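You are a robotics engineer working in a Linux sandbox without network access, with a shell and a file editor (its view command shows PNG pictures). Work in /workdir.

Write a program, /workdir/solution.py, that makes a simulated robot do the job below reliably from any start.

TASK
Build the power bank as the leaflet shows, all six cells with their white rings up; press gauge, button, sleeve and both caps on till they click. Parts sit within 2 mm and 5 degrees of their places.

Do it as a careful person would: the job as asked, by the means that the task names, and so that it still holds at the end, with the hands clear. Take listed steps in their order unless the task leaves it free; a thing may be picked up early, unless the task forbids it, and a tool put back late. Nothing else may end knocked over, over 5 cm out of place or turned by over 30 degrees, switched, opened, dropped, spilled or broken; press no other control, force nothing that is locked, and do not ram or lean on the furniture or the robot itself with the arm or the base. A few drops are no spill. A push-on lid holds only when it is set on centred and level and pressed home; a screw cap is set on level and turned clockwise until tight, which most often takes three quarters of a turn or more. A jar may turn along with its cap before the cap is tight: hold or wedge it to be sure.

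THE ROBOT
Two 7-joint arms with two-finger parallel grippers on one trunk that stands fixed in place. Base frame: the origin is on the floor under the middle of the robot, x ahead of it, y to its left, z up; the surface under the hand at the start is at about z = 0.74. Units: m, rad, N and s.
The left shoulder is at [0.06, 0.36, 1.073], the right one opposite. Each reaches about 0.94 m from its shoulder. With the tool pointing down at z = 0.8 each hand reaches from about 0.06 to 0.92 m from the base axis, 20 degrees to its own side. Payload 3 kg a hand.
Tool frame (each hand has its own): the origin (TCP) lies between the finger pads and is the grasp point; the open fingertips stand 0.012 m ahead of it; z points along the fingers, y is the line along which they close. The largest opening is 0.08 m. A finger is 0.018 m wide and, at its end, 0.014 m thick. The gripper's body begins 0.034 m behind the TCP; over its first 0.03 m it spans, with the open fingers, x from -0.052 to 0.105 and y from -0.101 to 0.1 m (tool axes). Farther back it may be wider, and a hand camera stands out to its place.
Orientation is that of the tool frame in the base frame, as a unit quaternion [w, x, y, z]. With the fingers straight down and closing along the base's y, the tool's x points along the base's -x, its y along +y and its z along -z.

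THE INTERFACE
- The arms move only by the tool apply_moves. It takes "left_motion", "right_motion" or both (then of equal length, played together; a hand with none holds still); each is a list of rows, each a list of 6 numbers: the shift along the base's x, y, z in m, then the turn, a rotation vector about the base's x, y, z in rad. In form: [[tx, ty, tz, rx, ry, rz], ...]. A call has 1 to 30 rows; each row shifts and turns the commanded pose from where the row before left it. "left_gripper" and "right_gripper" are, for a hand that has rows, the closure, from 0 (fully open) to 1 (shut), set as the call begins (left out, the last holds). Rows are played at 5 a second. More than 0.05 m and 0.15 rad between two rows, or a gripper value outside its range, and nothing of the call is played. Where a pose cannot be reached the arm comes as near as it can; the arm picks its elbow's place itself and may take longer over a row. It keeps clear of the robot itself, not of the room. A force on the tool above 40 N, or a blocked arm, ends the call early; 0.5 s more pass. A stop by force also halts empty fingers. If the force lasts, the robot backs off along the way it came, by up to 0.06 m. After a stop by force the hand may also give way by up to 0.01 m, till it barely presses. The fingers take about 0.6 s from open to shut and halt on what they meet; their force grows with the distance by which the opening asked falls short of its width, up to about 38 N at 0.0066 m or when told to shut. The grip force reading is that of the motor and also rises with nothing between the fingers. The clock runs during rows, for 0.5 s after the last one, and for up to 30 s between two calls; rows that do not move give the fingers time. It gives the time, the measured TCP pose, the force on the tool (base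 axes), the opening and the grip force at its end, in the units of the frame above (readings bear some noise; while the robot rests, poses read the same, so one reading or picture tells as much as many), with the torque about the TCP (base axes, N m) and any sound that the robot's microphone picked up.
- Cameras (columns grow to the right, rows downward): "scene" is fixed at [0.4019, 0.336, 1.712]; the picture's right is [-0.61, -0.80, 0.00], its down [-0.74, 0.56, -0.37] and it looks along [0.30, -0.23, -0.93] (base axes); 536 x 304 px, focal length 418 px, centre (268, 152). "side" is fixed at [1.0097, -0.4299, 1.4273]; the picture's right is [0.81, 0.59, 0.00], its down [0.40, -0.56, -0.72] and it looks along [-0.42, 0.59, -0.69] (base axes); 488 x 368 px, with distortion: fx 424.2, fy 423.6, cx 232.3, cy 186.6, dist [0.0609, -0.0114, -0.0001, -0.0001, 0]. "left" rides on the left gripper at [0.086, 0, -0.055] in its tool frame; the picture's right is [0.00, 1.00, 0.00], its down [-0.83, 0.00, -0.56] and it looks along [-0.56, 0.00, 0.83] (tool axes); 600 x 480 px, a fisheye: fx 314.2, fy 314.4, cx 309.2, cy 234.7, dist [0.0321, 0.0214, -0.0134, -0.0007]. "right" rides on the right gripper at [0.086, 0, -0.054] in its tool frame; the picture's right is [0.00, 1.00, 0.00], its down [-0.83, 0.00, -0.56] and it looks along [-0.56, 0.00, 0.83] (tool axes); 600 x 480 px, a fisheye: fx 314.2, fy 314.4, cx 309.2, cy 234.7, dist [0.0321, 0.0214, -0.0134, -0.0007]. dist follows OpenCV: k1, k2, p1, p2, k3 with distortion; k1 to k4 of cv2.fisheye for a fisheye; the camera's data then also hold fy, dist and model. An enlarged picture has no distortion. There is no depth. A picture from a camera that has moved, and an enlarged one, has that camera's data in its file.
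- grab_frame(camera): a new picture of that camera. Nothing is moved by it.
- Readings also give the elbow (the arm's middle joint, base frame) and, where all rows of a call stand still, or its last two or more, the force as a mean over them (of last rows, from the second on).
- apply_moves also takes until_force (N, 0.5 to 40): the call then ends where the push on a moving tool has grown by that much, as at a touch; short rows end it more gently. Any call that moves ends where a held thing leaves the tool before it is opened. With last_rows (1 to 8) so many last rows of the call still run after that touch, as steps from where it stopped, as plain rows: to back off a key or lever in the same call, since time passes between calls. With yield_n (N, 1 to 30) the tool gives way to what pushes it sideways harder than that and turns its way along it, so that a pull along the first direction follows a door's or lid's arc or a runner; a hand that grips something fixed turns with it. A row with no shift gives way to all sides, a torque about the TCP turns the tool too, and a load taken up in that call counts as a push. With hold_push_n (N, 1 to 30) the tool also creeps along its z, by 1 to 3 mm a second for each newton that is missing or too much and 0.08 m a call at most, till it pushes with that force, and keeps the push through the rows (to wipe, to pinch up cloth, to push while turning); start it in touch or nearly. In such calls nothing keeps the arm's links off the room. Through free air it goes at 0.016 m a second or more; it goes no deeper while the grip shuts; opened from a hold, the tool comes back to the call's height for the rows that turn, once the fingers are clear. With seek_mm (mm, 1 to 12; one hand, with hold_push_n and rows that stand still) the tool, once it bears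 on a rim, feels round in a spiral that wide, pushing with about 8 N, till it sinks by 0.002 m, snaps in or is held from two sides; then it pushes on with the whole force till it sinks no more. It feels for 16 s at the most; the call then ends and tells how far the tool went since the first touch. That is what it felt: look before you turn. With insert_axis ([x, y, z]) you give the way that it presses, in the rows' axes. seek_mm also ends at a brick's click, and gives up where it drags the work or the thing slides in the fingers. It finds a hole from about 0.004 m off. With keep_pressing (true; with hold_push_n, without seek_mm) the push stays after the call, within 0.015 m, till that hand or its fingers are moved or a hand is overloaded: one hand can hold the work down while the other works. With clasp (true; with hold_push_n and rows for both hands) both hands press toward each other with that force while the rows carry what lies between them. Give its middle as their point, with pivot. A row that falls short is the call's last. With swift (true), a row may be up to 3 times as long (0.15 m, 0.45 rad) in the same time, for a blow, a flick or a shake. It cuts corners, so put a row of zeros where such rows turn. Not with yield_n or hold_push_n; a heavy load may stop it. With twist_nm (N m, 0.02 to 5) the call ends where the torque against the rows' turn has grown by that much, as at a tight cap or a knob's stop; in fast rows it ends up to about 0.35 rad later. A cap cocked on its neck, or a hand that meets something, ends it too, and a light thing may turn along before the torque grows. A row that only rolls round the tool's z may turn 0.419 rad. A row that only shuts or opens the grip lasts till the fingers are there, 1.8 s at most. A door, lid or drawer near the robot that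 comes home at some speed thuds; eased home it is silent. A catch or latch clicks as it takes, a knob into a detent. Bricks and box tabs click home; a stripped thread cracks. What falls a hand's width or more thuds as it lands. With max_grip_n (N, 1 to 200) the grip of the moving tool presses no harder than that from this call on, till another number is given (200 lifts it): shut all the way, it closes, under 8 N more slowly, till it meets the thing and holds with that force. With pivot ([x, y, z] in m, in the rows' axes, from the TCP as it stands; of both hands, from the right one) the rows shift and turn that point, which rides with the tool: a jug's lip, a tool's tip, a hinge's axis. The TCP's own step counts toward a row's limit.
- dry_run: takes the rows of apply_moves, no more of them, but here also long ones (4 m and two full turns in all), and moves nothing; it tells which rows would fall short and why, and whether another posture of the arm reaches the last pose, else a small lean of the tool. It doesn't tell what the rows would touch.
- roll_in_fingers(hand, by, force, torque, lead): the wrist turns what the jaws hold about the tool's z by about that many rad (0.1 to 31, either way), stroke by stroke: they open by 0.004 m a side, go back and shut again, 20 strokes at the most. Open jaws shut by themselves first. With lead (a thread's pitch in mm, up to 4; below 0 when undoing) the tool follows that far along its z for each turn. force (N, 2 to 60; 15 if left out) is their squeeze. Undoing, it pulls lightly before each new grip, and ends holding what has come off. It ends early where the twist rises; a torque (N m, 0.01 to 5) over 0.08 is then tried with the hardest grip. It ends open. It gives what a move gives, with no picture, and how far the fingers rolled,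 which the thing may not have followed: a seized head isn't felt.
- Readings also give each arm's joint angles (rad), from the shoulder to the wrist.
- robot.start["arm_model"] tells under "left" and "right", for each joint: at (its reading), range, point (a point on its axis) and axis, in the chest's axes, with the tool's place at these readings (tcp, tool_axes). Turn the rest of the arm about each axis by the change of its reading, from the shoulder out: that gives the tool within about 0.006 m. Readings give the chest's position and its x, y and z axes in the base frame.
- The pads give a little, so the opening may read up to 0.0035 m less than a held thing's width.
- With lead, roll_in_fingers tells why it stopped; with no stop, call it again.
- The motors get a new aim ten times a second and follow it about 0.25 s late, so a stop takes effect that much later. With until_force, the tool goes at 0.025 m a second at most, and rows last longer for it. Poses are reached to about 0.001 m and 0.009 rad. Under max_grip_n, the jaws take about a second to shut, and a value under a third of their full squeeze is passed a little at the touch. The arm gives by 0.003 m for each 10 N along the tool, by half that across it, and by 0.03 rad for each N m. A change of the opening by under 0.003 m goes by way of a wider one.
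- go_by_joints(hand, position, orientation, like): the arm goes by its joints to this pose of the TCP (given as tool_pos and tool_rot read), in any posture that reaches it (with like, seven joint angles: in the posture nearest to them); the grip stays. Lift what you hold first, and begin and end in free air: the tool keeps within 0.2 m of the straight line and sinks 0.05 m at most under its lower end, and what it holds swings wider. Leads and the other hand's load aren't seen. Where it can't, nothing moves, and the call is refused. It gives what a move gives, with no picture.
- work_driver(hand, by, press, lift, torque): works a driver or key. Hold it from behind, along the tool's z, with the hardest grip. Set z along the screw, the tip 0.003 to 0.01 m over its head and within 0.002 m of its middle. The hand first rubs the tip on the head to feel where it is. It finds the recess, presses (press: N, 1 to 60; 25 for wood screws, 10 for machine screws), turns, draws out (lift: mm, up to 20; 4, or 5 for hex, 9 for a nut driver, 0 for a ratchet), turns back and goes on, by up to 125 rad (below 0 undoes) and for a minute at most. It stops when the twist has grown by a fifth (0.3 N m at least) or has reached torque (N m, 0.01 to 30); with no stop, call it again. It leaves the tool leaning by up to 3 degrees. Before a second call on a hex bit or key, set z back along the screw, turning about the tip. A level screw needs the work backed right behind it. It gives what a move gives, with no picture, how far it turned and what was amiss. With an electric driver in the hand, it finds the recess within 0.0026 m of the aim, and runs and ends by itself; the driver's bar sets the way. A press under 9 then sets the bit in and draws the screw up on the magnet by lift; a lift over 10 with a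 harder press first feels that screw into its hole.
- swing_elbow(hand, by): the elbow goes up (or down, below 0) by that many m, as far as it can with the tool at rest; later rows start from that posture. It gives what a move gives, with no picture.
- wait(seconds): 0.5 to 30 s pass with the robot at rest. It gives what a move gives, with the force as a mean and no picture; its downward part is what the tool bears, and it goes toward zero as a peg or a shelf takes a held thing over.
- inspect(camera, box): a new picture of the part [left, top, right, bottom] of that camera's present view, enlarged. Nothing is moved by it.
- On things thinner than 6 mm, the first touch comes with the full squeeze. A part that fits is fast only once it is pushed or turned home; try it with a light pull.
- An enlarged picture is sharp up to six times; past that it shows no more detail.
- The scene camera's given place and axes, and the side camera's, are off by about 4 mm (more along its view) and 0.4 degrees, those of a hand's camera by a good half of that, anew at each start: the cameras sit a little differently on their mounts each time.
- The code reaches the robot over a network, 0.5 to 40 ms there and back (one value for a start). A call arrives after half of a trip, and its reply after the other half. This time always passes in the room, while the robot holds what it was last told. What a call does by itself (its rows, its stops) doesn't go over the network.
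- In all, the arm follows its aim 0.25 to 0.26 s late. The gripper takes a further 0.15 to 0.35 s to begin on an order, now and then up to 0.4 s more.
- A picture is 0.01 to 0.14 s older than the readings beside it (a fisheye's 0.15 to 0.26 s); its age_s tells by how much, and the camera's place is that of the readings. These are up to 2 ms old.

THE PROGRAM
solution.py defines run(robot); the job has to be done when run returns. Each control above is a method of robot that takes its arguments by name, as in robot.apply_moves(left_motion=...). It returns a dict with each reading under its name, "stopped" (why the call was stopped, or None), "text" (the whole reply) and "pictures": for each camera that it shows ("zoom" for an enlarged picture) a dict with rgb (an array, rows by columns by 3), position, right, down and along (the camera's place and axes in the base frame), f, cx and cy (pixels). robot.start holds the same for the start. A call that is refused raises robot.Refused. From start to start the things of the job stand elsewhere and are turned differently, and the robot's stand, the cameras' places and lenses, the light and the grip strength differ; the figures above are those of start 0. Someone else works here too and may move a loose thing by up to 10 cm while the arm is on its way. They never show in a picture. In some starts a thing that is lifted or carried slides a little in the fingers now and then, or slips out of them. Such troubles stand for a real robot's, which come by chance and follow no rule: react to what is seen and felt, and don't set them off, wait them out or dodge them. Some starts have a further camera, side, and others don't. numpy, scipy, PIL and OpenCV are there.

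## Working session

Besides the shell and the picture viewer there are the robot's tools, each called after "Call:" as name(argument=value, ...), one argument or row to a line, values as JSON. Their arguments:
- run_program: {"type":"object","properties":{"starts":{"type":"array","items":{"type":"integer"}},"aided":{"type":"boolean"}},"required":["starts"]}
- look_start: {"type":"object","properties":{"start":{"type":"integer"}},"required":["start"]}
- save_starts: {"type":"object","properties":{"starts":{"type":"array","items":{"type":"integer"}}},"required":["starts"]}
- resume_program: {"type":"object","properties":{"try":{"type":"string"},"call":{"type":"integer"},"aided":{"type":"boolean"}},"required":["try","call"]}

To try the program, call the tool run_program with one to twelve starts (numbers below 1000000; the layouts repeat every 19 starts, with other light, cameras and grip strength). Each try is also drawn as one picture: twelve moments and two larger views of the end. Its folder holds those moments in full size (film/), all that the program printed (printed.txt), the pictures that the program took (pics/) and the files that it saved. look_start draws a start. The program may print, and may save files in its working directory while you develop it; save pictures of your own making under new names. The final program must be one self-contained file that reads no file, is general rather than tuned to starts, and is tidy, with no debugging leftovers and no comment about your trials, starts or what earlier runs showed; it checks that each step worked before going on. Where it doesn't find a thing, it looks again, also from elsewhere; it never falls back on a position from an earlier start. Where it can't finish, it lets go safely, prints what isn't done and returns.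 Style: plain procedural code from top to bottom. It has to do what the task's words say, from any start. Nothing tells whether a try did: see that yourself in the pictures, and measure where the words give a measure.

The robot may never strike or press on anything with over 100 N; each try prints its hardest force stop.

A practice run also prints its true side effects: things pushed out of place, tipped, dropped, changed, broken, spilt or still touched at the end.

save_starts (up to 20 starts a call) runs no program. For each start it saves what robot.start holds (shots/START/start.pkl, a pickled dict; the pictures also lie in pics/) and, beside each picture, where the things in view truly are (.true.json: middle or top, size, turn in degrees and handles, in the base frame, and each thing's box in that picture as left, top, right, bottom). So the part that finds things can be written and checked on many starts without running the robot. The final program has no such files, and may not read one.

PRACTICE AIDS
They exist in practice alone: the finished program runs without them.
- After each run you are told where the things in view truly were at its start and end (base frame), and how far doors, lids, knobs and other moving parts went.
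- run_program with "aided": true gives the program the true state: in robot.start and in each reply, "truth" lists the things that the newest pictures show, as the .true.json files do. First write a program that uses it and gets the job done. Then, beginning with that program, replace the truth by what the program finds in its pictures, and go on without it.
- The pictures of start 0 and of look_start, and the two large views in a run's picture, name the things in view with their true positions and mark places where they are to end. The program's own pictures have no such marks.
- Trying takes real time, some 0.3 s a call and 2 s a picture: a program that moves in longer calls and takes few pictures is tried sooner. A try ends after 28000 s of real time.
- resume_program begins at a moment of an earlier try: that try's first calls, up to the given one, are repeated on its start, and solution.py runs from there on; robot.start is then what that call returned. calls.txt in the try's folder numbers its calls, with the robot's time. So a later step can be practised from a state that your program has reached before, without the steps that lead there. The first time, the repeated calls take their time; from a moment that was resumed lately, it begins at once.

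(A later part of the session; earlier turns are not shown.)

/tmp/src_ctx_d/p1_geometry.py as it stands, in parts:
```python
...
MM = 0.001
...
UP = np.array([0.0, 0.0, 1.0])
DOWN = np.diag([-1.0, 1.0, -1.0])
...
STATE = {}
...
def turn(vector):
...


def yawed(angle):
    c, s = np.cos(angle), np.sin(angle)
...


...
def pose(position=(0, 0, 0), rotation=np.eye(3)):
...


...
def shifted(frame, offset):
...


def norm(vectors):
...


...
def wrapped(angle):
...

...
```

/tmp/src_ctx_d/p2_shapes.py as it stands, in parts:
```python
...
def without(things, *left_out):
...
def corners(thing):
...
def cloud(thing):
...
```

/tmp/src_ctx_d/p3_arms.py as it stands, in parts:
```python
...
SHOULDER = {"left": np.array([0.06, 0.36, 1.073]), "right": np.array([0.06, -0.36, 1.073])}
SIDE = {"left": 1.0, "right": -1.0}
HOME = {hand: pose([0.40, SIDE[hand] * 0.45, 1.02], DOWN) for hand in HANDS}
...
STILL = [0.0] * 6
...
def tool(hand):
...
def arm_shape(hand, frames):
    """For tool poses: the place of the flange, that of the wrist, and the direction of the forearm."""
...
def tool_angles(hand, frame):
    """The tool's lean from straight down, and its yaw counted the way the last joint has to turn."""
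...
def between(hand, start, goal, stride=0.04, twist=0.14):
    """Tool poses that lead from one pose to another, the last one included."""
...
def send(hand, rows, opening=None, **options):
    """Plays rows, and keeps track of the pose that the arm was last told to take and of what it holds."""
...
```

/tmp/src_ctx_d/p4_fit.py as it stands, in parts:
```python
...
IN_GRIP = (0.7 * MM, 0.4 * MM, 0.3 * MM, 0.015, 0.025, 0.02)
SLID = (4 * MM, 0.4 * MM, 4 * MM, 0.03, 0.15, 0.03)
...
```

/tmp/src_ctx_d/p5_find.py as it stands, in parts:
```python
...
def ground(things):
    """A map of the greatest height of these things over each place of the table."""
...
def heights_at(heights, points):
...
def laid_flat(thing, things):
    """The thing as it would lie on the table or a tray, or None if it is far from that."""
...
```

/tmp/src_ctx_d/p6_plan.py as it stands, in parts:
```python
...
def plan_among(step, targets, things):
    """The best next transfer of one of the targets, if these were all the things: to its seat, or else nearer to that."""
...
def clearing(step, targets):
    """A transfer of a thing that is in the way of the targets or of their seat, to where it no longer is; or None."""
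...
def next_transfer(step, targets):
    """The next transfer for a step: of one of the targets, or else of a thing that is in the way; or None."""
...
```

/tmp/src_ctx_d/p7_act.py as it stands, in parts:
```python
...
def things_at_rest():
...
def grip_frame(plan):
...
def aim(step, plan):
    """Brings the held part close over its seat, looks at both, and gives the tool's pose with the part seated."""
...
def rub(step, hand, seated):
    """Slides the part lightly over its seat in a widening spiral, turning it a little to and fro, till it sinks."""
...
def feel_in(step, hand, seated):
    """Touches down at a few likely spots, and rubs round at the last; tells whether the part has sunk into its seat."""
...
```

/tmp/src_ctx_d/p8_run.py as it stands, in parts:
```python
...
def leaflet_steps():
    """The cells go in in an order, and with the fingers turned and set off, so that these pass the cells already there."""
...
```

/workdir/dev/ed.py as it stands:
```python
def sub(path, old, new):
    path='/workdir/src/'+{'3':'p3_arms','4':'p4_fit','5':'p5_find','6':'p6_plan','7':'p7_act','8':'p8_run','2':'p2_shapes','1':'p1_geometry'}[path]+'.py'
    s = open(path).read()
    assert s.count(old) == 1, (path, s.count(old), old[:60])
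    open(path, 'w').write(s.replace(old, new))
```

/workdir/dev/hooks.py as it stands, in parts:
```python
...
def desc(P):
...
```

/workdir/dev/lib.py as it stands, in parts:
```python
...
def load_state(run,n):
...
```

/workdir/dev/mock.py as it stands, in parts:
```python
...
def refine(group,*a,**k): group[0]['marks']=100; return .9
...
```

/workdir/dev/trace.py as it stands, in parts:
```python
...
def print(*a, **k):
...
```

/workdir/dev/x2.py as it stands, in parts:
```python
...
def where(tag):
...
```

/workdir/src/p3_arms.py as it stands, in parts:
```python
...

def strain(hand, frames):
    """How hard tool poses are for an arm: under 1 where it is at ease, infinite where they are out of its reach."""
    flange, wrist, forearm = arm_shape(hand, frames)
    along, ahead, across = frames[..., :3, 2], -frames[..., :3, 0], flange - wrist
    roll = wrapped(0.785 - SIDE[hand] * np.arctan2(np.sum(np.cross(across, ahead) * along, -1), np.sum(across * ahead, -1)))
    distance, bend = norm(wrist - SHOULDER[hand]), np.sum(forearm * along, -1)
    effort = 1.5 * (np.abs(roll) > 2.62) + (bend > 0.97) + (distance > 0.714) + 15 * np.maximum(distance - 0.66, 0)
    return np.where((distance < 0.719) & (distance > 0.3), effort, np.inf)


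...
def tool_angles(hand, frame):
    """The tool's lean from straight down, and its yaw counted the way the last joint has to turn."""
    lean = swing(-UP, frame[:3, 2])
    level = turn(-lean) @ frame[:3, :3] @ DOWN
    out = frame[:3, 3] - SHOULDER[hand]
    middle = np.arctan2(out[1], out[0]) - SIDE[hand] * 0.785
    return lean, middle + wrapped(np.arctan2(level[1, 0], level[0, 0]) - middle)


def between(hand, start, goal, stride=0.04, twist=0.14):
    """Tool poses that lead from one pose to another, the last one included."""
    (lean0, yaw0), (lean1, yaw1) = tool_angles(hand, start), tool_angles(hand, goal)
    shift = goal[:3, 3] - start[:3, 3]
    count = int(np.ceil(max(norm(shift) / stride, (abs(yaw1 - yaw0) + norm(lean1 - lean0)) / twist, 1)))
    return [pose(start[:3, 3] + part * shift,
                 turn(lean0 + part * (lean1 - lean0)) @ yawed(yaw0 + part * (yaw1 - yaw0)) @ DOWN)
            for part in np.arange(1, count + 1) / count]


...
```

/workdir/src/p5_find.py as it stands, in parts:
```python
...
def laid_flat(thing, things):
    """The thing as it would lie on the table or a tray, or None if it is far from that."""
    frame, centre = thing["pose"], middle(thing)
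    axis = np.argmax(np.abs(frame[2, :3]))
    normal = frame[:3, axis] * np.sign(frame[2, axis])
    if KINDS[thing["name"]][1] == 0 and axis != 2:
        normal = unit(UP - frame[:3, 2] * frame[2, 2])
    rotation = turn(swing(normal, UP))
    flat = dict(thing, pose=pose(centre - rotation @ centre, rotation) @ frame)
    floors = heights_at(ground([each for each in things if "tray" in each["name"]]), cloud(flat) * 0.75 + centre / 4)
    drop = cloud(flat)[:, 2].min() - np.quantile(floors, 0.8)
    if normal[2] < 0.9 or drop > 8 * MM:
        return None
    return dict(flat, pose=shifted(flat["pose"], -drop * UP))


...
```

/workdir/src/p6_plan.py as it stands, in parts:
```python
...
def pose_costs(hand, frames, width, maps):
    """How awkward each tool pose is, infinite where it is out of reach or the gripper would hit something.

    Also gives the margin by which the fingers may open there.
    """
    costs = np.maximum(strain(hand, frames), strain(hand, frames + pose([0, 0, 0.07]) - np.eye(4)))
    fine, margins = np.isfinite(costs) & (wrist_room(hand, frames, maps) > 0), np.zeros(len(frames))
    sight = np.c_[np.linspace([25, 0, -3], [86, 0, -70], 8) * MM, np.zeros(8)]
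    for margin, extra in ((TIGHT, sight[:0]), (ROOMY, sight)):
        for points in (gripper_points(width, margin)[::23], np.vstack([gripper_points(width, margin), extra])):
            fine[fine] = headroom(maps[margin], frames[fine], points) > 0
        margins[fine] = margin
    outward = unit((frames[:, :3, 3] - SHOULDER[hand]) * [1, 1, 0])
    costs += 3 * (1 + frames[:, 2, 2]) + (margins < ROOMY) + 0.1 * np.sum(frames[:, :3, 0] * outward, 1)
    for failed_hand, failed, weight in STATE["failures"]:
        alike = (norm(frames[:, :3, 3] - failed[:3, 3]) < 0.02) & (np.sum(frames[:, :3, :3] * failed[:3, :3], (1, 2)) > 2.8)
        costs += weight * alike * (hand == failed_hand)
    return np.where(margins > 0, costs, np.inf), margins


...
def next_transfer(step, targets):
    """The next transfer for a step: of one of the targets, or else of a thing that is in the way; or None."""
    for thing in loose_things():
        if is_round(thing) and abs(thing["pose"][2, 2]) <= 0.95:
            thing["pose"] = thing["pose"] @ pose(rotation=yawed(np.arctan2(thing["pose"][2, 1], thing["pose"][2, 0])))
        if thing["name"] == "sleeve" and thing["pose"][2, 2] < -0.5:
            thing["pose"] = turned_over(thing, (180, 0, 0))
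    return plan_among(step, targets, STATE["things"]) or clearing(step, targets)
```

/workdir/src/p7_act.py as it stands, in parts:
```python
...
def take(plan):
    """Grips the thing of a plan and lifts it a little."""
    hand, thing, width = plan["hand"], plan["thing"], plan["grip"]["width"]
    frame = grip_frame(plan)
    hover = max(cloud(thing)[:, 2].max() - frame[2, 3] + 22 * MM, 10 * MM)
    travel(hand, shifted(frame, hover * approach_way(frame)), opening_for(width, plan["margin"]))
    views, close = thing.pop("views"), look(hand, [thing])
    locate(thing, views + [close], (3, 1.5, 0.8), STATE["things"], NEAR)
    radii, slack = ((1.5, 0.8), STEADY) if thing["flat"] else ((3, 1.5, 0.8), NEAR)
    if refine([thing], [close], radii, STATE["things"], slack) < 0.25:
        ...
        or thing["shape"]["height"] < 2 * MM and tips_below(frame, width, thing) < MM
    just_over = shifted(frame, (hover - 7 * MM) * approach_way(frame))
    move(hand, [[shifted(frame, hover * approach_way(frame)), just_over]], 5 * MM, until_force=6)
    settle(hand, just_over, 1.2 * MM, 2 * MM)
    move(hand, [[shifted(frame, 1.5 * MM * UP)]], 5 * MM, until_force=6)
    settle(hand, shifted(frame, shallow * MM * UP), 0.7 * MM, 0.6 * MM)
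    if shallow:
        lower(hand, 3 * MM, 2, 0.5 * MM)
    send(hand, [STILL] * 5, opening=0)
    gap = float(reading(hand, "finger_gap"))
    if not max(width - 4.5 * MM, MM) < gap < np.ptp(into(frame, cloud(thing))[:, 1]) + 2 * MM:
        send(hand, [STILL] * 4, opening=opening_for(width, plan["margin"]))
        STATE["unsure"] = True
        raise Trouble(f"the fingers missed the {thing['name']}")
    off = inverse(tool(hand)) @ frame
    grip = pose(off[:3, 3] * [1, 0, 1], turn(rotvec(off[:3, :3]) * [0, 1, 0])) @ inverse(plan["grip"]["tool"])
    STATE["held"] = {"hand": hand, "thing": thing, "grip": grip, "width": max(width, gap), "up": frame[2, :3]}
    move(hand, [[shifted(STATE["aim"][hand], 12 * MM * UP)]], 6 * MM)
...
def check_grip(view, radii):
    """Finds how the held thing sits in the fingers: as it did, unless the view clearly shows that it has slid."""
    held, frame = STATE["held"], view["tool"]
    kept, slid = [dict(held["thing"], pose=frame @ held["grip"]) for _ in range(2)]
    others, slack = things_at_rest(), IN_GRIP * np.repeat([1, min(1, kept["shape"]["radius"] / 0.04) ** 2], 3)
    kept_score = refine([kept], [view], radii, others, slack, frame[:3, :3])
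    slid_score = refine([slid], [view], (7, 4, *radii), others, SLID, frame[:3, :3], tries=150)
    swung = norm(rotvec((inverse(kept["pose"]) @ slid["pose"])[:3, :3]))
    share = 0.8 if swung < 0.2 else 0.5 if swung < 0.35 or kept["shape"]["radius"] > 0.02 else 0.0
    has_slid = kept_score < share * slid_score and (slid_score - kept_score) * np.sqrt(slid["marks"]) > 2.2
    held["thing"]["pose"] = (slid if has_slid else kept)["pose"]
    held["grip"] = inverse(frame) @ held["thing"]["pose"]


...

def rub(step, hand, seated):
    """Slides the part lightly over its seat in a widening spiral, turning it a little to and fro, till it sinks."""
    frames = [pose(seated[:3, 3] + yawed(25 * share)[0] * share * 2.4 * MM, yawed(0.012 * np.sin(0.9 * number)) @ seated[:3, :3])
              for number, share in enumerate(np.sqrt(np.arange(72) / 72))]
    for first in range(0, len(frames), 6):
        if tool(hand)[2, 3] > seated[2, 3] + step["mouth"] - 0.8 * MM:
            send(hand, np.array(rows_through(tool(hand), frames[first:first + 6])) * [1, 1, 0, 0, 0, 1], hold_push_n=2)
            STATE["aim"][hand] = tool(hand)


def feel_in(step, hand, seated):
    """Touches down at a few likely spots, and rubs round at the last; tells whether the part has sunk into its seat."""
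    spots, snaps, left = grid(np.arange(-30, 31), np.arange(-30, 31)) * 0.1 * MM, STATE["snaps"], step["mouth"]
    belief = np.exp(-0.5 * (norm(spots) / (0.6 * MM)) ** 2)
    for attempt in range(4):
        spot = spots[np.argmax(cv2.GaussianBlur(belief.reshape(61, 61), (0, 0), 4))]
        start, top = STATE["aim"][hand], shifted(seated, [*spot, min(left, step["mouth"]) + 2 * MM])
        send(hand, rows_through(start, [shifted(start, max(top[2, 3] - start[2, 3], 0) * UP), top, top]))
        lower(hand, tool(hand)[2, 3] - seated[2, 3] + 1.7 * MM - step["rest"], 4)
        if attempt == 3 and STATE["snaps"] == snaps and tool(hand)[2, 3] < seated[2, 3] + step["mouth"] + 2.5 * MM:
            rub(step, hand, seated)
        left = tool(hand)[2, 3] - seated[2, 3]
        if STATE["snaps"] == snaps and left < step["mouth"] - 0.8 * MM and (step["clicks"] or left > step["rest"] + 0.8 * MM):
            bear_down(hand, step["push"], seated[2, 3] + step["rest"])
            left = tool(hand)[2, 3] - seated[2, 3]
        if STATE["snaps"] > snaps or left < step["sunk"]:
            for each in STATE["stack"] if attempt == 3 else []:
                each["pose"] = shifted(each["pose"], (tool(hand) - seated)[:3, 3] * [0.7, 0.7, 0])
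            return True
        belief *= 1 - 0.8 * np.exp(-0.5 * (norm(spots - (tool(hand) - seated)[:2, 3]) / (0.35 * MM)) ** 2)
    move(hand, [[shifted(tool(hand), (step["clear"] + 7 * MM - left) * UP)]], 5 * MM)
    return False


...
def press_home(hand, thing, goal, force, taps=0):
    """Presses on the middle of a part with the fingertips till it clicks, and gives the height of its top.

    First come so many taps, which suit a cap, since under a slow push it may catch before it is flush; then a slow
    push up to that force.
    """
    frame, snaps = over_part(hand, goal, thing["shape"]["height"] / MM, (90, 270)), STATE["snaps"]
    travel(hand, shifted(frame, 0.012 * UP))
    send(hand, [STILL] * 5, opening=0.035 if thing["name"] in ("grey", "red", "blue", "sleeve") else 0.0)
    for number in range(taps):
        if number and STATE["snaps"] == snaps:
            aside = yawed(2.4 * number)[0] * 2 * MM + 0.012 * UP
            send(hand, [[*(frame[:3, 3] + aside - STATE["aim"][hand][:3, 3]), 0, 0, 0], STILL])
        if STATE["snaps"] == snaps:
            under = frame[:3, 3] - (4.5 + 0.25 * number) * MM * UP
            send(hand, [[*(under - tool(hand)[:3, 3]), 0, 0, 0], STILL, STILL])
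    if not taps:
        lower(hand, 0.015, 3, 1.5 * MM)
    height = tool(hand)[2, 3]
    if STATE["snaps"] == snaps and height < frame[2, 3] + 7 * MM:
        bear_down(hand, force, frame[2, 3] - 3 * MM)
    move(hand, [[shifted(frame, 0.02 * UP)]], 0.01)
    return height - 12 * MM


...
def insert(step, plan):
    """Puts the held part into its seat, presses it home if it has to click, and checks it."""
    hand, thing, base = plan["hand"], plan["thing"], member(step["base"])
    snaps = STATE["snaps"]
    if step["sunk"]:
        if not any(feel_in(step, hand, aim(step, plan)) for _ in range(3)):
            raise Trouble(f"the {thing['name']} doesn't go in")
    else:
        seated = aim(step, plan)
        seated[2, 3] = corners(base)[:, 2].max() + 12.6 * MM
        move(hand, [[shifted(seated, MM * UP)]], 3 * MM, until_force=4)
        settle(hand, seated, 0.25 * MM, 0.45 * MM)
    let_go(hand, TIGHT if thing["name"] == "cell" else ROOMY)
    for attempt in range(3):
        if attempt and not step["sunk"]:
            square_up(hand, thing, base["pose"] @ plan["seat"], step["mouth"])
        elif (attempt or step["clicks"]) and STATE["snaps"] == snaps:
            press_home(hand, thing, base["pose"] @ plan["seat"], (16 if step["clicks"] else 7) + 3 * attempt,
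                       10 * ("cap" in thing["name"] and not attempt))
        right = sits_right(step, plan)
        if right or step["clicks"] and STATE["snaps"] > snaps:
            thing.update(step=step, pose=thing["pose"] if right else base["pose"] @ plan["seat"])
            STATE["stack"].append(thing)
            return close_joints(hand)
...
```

```bash
cd /workdir && cat > /tmp/e.py <<'EOF'
exec(open('/workdir/dev/ed.py').read())
# 5: roll-aware yaw
sub('3','''def strain(hand, frames):
    """How hard tool poses are for an arm: under 1 where it is at ease, infinite where they are out of its reach."""
    flange, wrist, forearm = arm_shape(hand, frames)
    along, ahead, across = frames[..., :3, 2], -frames[..., :3, 0], flange - wrist
    roll = wrapped(0.785 - SIDE[hand] * np.arctan2(np.sum(np.cross(across, ahead) * along, -1), np.sum(across * ahead, -1)))
    distance, bend = norm(wrist - SHOULDER[hand]), np.sum(forearm * along, -1)
    effort = 1.5 * (np.abs(roll) > 2.62) + (bend > 0.97) + (distance > 0.714) + 15 * np.maximum(distance - 0.66, 0)
''','''def wrist_roll(hand, frames):
    """For tool poses: how far the last joint is turned from the middle of its range."""
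    flange, wrist, _ = arm_shape(hand, frames)
    along, ahead, across = frames[..., :3, 2], -frames[..., :3, 0], flange - wrist
    return wrapped(0.785 - SIDE[hand] * np.arctan2(np.sum(np.cross(across, ahead) * along, -1), np.sum(across * ahead, -1)))


def strain(hand, frames):
    """How hard tool poses are for an arm: under 1 where it is at ease, infinite where they are out of its reach."""
    (_, wrist, forearm), roll = arm_shape(hand, frames), wrist_roll(hand, frames)
    distance, bend = norm(wrist - SHOULDER[hand]), np.sum(forearm * frames[..., :3, 2], -1)
    effort = 1.5 * (np.abs(roll) > 2.62) + (bend > 0.97) + (distance > 0.714) + 15 * np.maximum(distance - 0.66, 0)
''')
sub('3','''    middle = np.arctan2(out[1], out[0]) - SIDE[hand] * 0.785
    return lean, middle + wrapped(np.arctan2(level[1, 0], level[0, 0]) - middle)
''','''    yaw, easiest = np.arctan2(level[1, 0], level[0, 0]), np.arctan2(out[1], out[0]) - SIDE[hand] * 0.785
    by_lean = wrapped(yaw - easiest - SIDE[hand] * wrist_roll(hand, frame))
    easiest += by_lean * (abs(by_lean) < 1.4)
    return lean, easiest + wrapped(yaw - easiest)
''')
sub('3','''    shift = goal[:3, 3] - start[:3, 3]
    count = int(np.ceil(max(norm(shift) / stride, (abs(yaw1 - yaw0) + norm(lean1 - lean0)) / twist, 1)))
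    return [pose(start[:3, 3] + part * shift,
                 turn(lean0 + part * (lean1 - lean0)) @ yawed(yaw0 + part * (yaw1 - yaw0)) @ DOWN)
            for part in np.arange(1, count + 1) / count]
''','''    shift, spin = goal[:3, 3] - start[:3, 3], yaw1 - yaw0
    if abs(wrapped(spin)) < 0.3:
        spin = wrapped(spin)
    count = int(np.ceil(max(norm(shift) / stride, (abs(spin) + norm(lean1 - lean0)) / twist, 1)))
    return [pose(start[:3, 3] + part * shift, turn(lean0 + part * (lean1 - lean0)) @ yawed(yaw0 + part * spin) @ DOWN)
            for part in np.arange(1, count + 1) / count]
''')
sub('6','''    return np.where(margins > 0, costs, np.inf), margins''','''    return np.where((margins > 0) & (costs < 14), costs, np.inf), margins''')
# 1: floors
sub('5','''"""The thing as it would lie on the table or a tray, or None if it is far from that."""''','''"""The thing as it would lie on the table, a tray or another thing, or None if it is far from that."""''')
sub('5','''    floors = heights_at(ground([each for each in things if "tray" in each["name"]]), cloud(flat) * 0.75 + centre / 4)
    drop = cloud(flat)[:, 2].min() - np.quantile(floors, 0.8)
''','''    bottom = cloud(flat)[:, 2].min()
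    under = [each for each in without(things, thing) if "tray" in each["name"] or corners(each)[:, 2].max() < bottom + 3 * MM]
    drop = bottom - np.quantile(heights_at(ground(under), cloud(flat) * 0.75 + centre / 4), 0.8)
''')
sub('6','''    """The next transfer for a step: of one of the targets, or else of a thing that is in the way; or None."""
''','''    """The next transfer for a step: of one of the targets, or else of a thing that is in the way; or None.

    As a last resort, the targets are taken to lie a little higher than they seem to.
    """
''')
sub('6','''    return plan_among(step, targets, STATE["things"]) or clearing(step, targets)''','''    plan = plan_among(step, targets, STATE["things"]) or clearing(step, targets)
    if plan or not all("views" in thing for thing in targets):
        return plan
    for thing in targets:
        thing["pose"] = shifted(thing["pose"], 1.5 * MM * UP)
    return plan_among(step, targets, STATE["things"])''')
# 2: gentle grip on thin boards
sub('7','''    send(hand, [STILL] * 5, opening=0)
    gap = float''','''    by_thin_edges = thing["name"] in ("green", "yellow", "blue") and width > 0.04
    send(hand, [STILL] * (5 + 3 * by_thin_edges), opening=0, max_grip_n=20 if by_thin_edges else 200)
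    gap = float''')
sub('7','''    """Grips the thing of a plan and lifts it a little."""''','''    """Grips the thing of a plan and lifts it a little; a board's thin edges are gripped gently, lest they bite into the pads."""''')
# 3, 4: grip check
sub('7','''    kept, slid = [dict(held["thing"], pose=frame @ held["grip"]) for _ in range(2)]
    others, slack = things_at_rest(), IN_GRIP * np.repeat([1, min(1, kept["shape"]["radius"] / 0.04) ** 2], 3)
    kept_score = refine([kept], [view], radii, others, slack, frame[:3, :3])
    slid_score = refine([slid], [view], (7, 4, *radii), others, SLID, frame[:3, :3], tries=150)
''','''    kept, slid, sunk = [dict(held["thing"], pose=shifted(frame @ held["grip"], -depth * UP)) for depth in (0, 0, 11 * MM)]
    others, slack = things_at_rest(), IN_GRIP * np.repeat([1, min(1, kept["shape"]["radius"] / 0.04) ** 2], 3)
    if kept["name"] == "dust cap":
        slack[2] = 0.05 * MM
    kept_score = refine([kept], [view], radii, others, slack, frame[:3, :3])
    slid_score, slid = max([(refine([each], [view], (7, 4, *radii), others, SLID, frame[:3, :3], tries=150), each)
                            for each in [slid, sunk][:1 + (kept["shape"]["height"] > 0.03)]], key=lambda fit: fit[0])
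''')
sub('7','''def rub(step, hand, seated):''','''def rub(hand, seated):''')
sub('7','''    for first in range(0, len(frames), 6):
        if tool(hand)[2, 3] > seated[2, 3] + step["mouth"] - 0.8 * MM:
''','''    height = tool(hand)[2, 3]
    for first in range(0, len(frames), 6):
        if tool(hand)[2, 3] > height - 0.8 * MM:
''')
sub('7','''def feel_in(step, hand, seated):
    """Touches down at a few likely spots, and rubs round at the last; tells whether the part has sunk into its seat."""''','''def feel_in(step, hand, seated, spread):
    """Touches down at a few spots within that spread, and rubs round at the last; tells whether the part has sunk in."""''')
sub('7','''(norm(spots) / (0.6 * MM))''','''(norm(spots) / spread)''')
sub('7','''        if attempt == 3 and STATE["snaps"] == snaps and tool(hand)[2, 3] < seated[2, 3] + step["mouth"] + 2.5 * MM:
            rub(step, hand, seated)
''','''        on_rim = max(step["mouth"] - 1.8 * MM, step["sunk"]) < tool(hand)[2, 3] - seated[2, 3] < step["mouth"] + 2.5 * MM
        if attempt == 3 and STATE["snaps"] == snaps and on_rim:
            rub(hand, seated)
''')
sub('7','''feel_in(step, hand, aim(step, plan)) for _ in range(3))''','''feel_in(step, hand, aim(step, plan), spread * MM) for spread in (0.6, 0.9, 1.2))''')
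EOF
python3 /tmp/e.py && cat dev/trace.py | head -120; cat dev/mock.py | head -60
```

```text
import sys, os, traceback
TR = dict(n=0, truth=[], views=[], depth=0, quiet=0, pics=0, t=0.0, t0=time.time(), lim=99, real=3300)
def log(*a):
    with open('log.txt', 'a') as f: print('%4d %6.1f' % (TR['n'], TR['t']), '  ' * TR['depth'] + ' '.join(str(x) for x in a), file=f)
def caller():
    f = sys._getframe(2); names = []
    while f and len(names) < 4:
        n = f.f_code.co_name
        if n not in ('f', 'w', 'send', 'play', '<listcomp>', 'run', 'run0', 'build', '<module>', 'do_step') and f.f_globals is globals(): names.append(n)
        f = f.f_back
    return '<'.join(names)
class Spy:
    def __init__(s, r): s.r = r; s.start = r.start; s.Refused = r.Refused
    def __getattr__(s, n):
        def f(**k):
            try: r = getattr(s.r, n)(**k)
            except s.Refused as e:
                log('REFUSED', n, str(e)[:200]); raise
            TR['n'] += 1; TR['t'] = r.get('time', TR['t'])
            if r.get('truth'): TR['truth'] = r['truth']
            if n == 'dry_run':
                if 'fall short' in r['text']: log('DRY', r['text'].split('\n')[0][:260])
            elif n != 'inspect':
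                h = k.get('hand') or ('left' if 'left_motion' in k else 'right'); w, x, y, z = r[h + '_tool_rot']
                T = pose(r[h + '_tool_pos'], Rotation.from_quat([x, y, z, w]).as_matrix()) @ pose(rotation=DOWN)
                extra = [l for l in r['text'].split('\n') if not l.startswith(('stops so far', 'left_', 'right_', 'time', 'chest', 'truth', 'left joints', 'right joints')) and l.strip()]
                with open('moves.txt', 'a') as o:
                    print('%4d %6.1f' % (TR['n'], TR['t']), h[0], caller(), len(k.get(h + '_motion', [])), desc(T), 'F', np.array(r[h + '_contact_force']), 'gap %.1f/%.0f' % (r[h + '_finger_gap'] * 1e3, r[h + '_finger_force']), 'q%.1f' % np.abs(np.array(r[h + '_joint angles'])[[0, 2, 4]]).max(), ' | '.join(extra)[:160], file=o)
                if n == 'apply_moves':
                    with open('aims.txt', 'a') as o: print(TR['n'], int(h == 'left'), len(k[h + '_motion']), int('until_force' in k), int(bool(r['stopped'])), *np.round(np.r_[STATE['aim'][h][:3, 3], np.sum(k[h + '_motion'], 0)[:3], r[h + '_tool_pos']] * 1e3, 2), *np.round(r[h + '_contact_force'], 1), file=o)
                for l in extra:
                    if 'heard' in l: log('##', l)
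            return r
        return f
def near_truth(th):
    c = [w for w in true_things(TR['truth']) if w['name'] == th['name']]
    if not c: return ''
    w = min(c, key=lambda w: norm(middle(w) - middle(th)))
    return 'err %s yaw %.1f T%d' % (np.round((middle(th) - middle(w)) * 1e3, 1), np.degrees(wrapped(2 * (yaw_of(th['pose']) - yaw_of(w['pose']))) / 2), w['tilt'])
def dump_views(tag, things):
    for v in TR['views']:
        TR['pics'] += 1; name = 'v/%04d_%s' % (v['call'], tag.replace(' ', ''))
        cv2.imwrite(name + '.jpg', draw(v, v.get('drawn', things), ()) if 'img' not in v else v['img'], [cv2.IMWRITE_JPEG_QUALITY, 85])
        if KEEP: pickle.dump(dict(view={k: x for k, x in v.items() if k in ('rgb', 'f', 'centre', 'hand', 'gap', 'tool')}, mount=STATE['mount'], given=STATE['given_mount'], white=STATE['white'], poses=[(t['name'], t['pose']) for t in STATE['things']], before=v['before'], truth=v['truth']), open(name + '.pkl', 'wb'))
    TR['views'] = []
KEEP = True
def wrap(name, after=None, quiet=False):
    g = globals()[name]
    def w(*a, **k):
        TR['quiet'] += quiet; TR['depth'] += 1; c0 = time.process_time(); r = None
        try:
            r = g(*a, **k); return r
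        except Trouble as e:
            log('TROUBLE in', name, e); raise
        finally:
            TR['quiet'] -= quiet; TR['depth'] -= 1
            try:
                if after: after(r, time.process_time() - c0, *a, **k)
            except Exception: log(traceback.format_exc())
    globals()[name] = w
def a_shoot(r, dt, *a):
    if r is None: return
    r['call'] = TR['n']
    if not TR['quiet'] or TR.get('survey'):
        r['before'] = [(t['name'], t['pose']) for t in STATE['things']]; r['truth'] = TR['truth']; (TR['survey'] if TR['quiet'] else TR['views']).append(r)
def a_refine(r, dt, group, views, radii, others=(), slack=LOOSE, *a, **k):
    if TR['quiet'] or r is None: return
    nm = [n for n in ('LOOSE', 'NEAR', 'LEVEL', 'STEADY', 'ASKEW', 'IN_GRIP', 'SLID') if n in globals() and globals()[n] is slack]
    log('refine', '+'.join(t['name'] for t in group)[:30], [v.get('call') for v in views], nm[0] if nm else '', 's=%.2f n=%.0f' % (r, group[0].get('marks', 0)), desc(group[0]['pose']))
    if group[0]['name'] != 'fingers':
        for v in views:
            v.setdefault('last', {}).update({t['name'] + (str(np.round(t['pose'][:2, 3] * 50)) if t['name'] == 'cell' else ''): dict(t) for t in group})
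def a_plan(r, dt, step, targets):
    if not r: log('NO PLAN', step['name'], '%.1fs' % dt)
    else: log('PLAN', step['name'], ':', r['thing']['name'], r['hand'], 'seat' if 'seat' in r else 'stage', 'cost %.1f' % r['cost'], 'from', desc(r['thing']['pose']), 'to', desc(r['goal']), 'w %.0f' % (r['grip']['width'] * 1e3), 'm', r['margin'], 'tool', desc(grip_frame(r) @ pose(rotation=DOWN)), '%.1fs' % dt)
def flush(tag, things):
    for v in TR['views']: v['drawn'] = things
    dump_views(tag, things)
def a_thing(tag):
    def f(r, dt, *a):
        th = ([x['thing'] for x in a if isinstance(x, dict) and 'thing' in x] + [x for x in a if isinstance(x, dict) and 'shape' in x])[0]
        log(tag.upper(), th['name'], desc(th['pose']), near_truth(th), 'flat' if th.get('flat') else '', '' if r is None or tag == 'aim' else r, '%.1fs' % dt)
        for v in TR['views']: v['drawn'] = list(v.get('last', {}).values())
        dump_views(tag + '_' + th['name'], [])
    return f
def a_grip(r, dt, *a, **k):
    h = STATE['held']
    if h: log('grip', desc(h['grip'] @ pose(rotation=DOWN)))
def a_survey(r, dt):
    log('SURVEY %.0fs' % dt, len(STATE['things']))
    for t in STATE['things']: log('   ', t['name'], desc(t['pose']), '%.2f' % t.get('score', 0))
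    pickle.dump(dict(V=[{k: x for k, x in v.items() if k in ('rgb', 'f', 'centre', 'hand', 'gap', 'tool')} for v in TR['survey'][1:]], mount=STATE['mount'], given=STATE['given_mount'], truth=[t for v in TR['survey'][1:] for t in v['truth']], stack=[(t['name'], t['pose']) for t in STATE['stack']]), open('survey%d.pkl' % TR['n'], 'wb')) if KEEP and STATE['surveys'] > 1 else 0
    TR['survey'] = [0]
TR['survey'] = [0]
wrap('shoot', a_shoot); wrap('refine', a_refine); wrap('next_transfer', a_plan, True); wrap('survey', a_survey, True); wrap('check_grip', a_grip)
wrap('choose_pose', lambda r, dt, th, *a: log('choose', th['name'], desc(th['pose'])) if not TR['quiet'] else 0, True)
for _n in ('examine', 'take', 'aim', 'sits_right', 'insert'): wrap(_n, a_thing(_n))
for _n in ('feel_in', 'press_home', 'square_up', 'let_go', 'set_down', 'clear_hands', 'unwind', 'examine_anyhow', 'free_hand', 'grip_sleeve', 'level_top_cap'):
    wrap(_n, lambda r, dt, *a, _n=_n: log(_n, 'done', r if r is not None else ''))
def light(x):
    if isinstance(x, dict):
        for k in ('pyramid', 'flat', 'last', 'drawn'):
            if 'rgb' in x: x.pop(k, 0)
    return x
do_step0 = do_step
def do_step(step):
    if step.get('no', 0) >= TR['lim'] or time.time() - TR['t0'] > TR['real']: raise KeyboardInterrupt
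    for t in STATE['things']:
        for v in t.get('views', []): light(v)
    S = {k: v for k, v in STATE.items() if k not in ('robot', 'reply', 'tried', 'lens')}
    shapes = [(t, t.pop('shape')) for t in {id(t): t for t in STATE['things'] + STATE['stack']}.values()]
    try: pickle.dump((S, step['no']), open('state%d.pkl' % TR['n'], 'wb'))
    finally:
        for t, s in shapes: t['shape'] = s
    log('==== STEP', step['no'], step['name'], 'real %.0f' % (time.time() - TR['t0']))
    return do_step0(step)
steps0 = leaflet_steps
def leaflet_steps():
exec(open('/workdir/dev/lib.py').read())
class Mock:
    class Refused(Exception): pass
    def __init__(s):
        s.T={h:HOME[h].copy() for h in HANDS}; s.gap={h:.08 for h in HANDS}; s.t=0; s.n=0; s.start=s.rep(); s.width=None
    def rep(s,stopped=None,text=''):
        r=dict(stopped=stopped,text=text,pictures={},time=s.t)
        for h in HANDS:
            x,y,z,w=Rotation.from_matrix(s.T[h][:3,:3]).as_quat()
            r.update({h+'_tool_pos':s.T[h][:3,3].tolist(),h+'_tool_rot':[w,x,y,z],h+'_contact_force':[0,0,0],h+'_finger_gap':s.gap[h],h+'_finger_force':0,h+'_joint angles':[0]*7})
        return r
    def apply_moves(s,**k):
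        s.n+=1
        for h in HANDS:
            if h+'_motion' in k:
                rows=np.array(k[h+'_motion']); assert len(rows)<=30 and norm(rows[:,:3]).max()<=.05 and norm(rows[:,3:]).max()<=.15,(rows)
                s.t+=.5+.2*len(rows)
                for r in rows: s.T[h]=pose(s.T[h][:3,3]+r[:3],turn(r[3:])@s.T[h][:3,:3])
                if h+'_gripper' in k:
                    s.gap[h]=.08*(1-k[h+'_gripper'])
                    if s.width: s.gap[h]=max(s.gap[h],s.width); s.width=None
        return s.rep()
    def dry_run(s,**k):
        rows=np.array(list(k.values())[0]); assert norm(rows[:,:3]).sum()<4 and norm(rows[:,3:]).sum()<12.5
        return dict(text='every row is in reach')
take0=take
def take(plan):
    R.width=None; g=send
    def send2(hand,rows,opening=None,**o):
        if opening==0: R.width=plan['grip']['width']
        return g(hand,rows,opening,**o)
    globals()['send']=send2
    try: take0(plan)
    finally: globals()['send']=g
def shoot(hand,points): return dict(hand=hand,tool=tool(hand),gap=R.gap[hand])
def refine(group,*a,**k): group[0]['marks']=100; return .9
def tell_sides(*a): pass
def choose_pose(*a): pass
bd0=bear_down
def bear_down(hand,limit,floor=0.):
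    bd0(hand,limit,max(floor,tool(hand)[2,3]-.002))
    if steps_left(STEPS)[0]['clicks']: STATE['snaps']=sum(bool(e['step'].get('clicks')) for e in STATE['stack'])+1
def survey():
    if STATE['things']: STATE['unsure']=False; return
    d=pickle.load(open('/tmp/found%d.pkl'%N,'rb')); STATE.update(things=[new_thing(f[0],f[1]) for f in d['F']],unsure=False)
for N in map(int,sys.argv[1:]):
    R=Mock(); m=pickle.load(open('/workdir/runs/018_start19/survey.pkl','rb'))['mount']
    STATE.clear(); STATE.update(robot=R, reply=R.start, aim={h:HOME[h].copy() for h in HANDS}, lens={}, mount=m, given_mount=m, white={}, snaps=0, pops=0, popped=False, surveys=0, things=[], stack=[], held=None, hand="left", unsure=True, mistakes=[], failures=[], strays=set())
    STEPS=leaflet_steps(); t=time.process_time(); build(STEPS); clear_hands(); print(N,'left',len(steps_left(STEPS)),R.n,R.t,time.process_time()-t)
```

```bash
cd /workdir && cat > dev/n5.py <<'EOF'
exec(open('/workdir/dev/lib.py').read())
no=load_state('032_start82',133)
steps=leaflet_steps()
g=[t for t in STATE['things'] if t['name']=='green'][0]
print(desc(g['pose']))
g['pose']=pose(np.array([673.58,-92.02,753.86])*MM,yawed(np.radians(10)))
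f=laid_flat(g,STATE['things']); print('flat',f and desc(f['pose']))
g['views']=[]
t=time.time();p=next_transfer(steps[1],[g]); print('lenient',p and (p['hand'],'seat' in p,p['cost']),desc(g['pose']),time.time()-t)
g['pose']=f['pose']; g.pop('views');p=next_transfer(steps[1],[g]); print('flat plan',p and (p['hand'],'seat' in p,p['cost']))
no=load_state('032_start92',585)
red=[t for t in STATE['things'] if t['name']=='red'][0]
p=next_transfer([s for s in steps if s['name']=='red'][0],[red]); F=grip_frame(p)
print(p['hand'],p['cost'],desc(F@pose(rotation=DOWN)),tool_angles(p['hand'],F),tool_angles(p['hand'],HOME[p['hand']]))
G=p['goal']@p['grip']['tool']; print(desc(G@pose(rotation=DOWN)),tool_angles(p['hand'],G))
print(np.round(wrist_roll(p['hand'],np.array(between(p['hand'],HOME[p['hand']],F)+between(p['hand'],F,G))),2))
EOF
python3 dev/n5.py & python3 dev/mock.py 0 16 | tail -22; wait
```

```text
(672.52 -93.17 756.65) yaw 10.18 tilt 0.30
flat (673.58 -92.02 755.01) yaw 10.00 tilt 0.00
lenient ('right', True, np.float64(0.6350635019254429)) (673.58 -92.02 755.36) yaw 10.00 tilt 0.00 1.2210948467254639
flat plan ('right', True, np.float64(0.6350635019246164))
left 6.473504764422599 (918.33 439.36 760.55) yaw 149.60 tilt 45.00 (array([-0.4 , -0.68,  0.  ]), np.float64(2.611062032565974)) (array([ 0., -0.,  0.]), np.float64(0.0))
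(712.37 154.42 760.56) yaw 60.00 tilt 45.00 (array([-0.68,  0.39,  0.  ]), np.float64(1.0471975508652267))
[0.62 0.71 0.79 0.87 0.95 1.01 1.07 1.13 1.18 1.22 1.27 1.31 1.35 1.4  1.45 1.51 1.58 1.65 1.73 1.82 1.92 2.04 2.16 2.3  2.48 2.42 2.37 2.33 2.3  2.26 2.22 2.19 2.15 2.11 2.07 2.02 1.98 1.93 1.88
 1.83 1.78 1.73 1.68 1.63 1.57]
The sleeve is in place.
The top cap is in place.
The dust cap is in place.
0 left 0 402 795.1999999999998 16.747183226
The foot is in place.
The green is in place.
The grey is in place.
The cell is in place.
The cell is in place.
The cell is in place.
The cell is in place.
The cell is in place.
The cell is in place.
The red is in place.
The yellow is in place.
The blue is in place.
The gauge is in place.
The button is in place.
The sleeve is in place.
The top cap is in place.
The dust cap is in place.
16 left 0 404 806.7999999999995 27.911326550000002
```

```bash
cd /workdir && cat build.sh dev/opt.py && ./build.sh dev/hooks.py dev/trace.py dev/opt.py && python3 -c "import ast;ast.parse(open('solution.py').read())" && rm -rf /tmp/src_ctx_e && cp -r src /tmp/src_ctx_e && df -h /workdir | tail -1
```

```text
#!/bin/sh
cd /workdir; cat src/p*.py "$@" > solution.py; python3 -m py_compile solution.py
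TR['lim']=99; KEEP=False; TR['real']=9000
/dev/vda        252G  9.4G   72G  12% /
```

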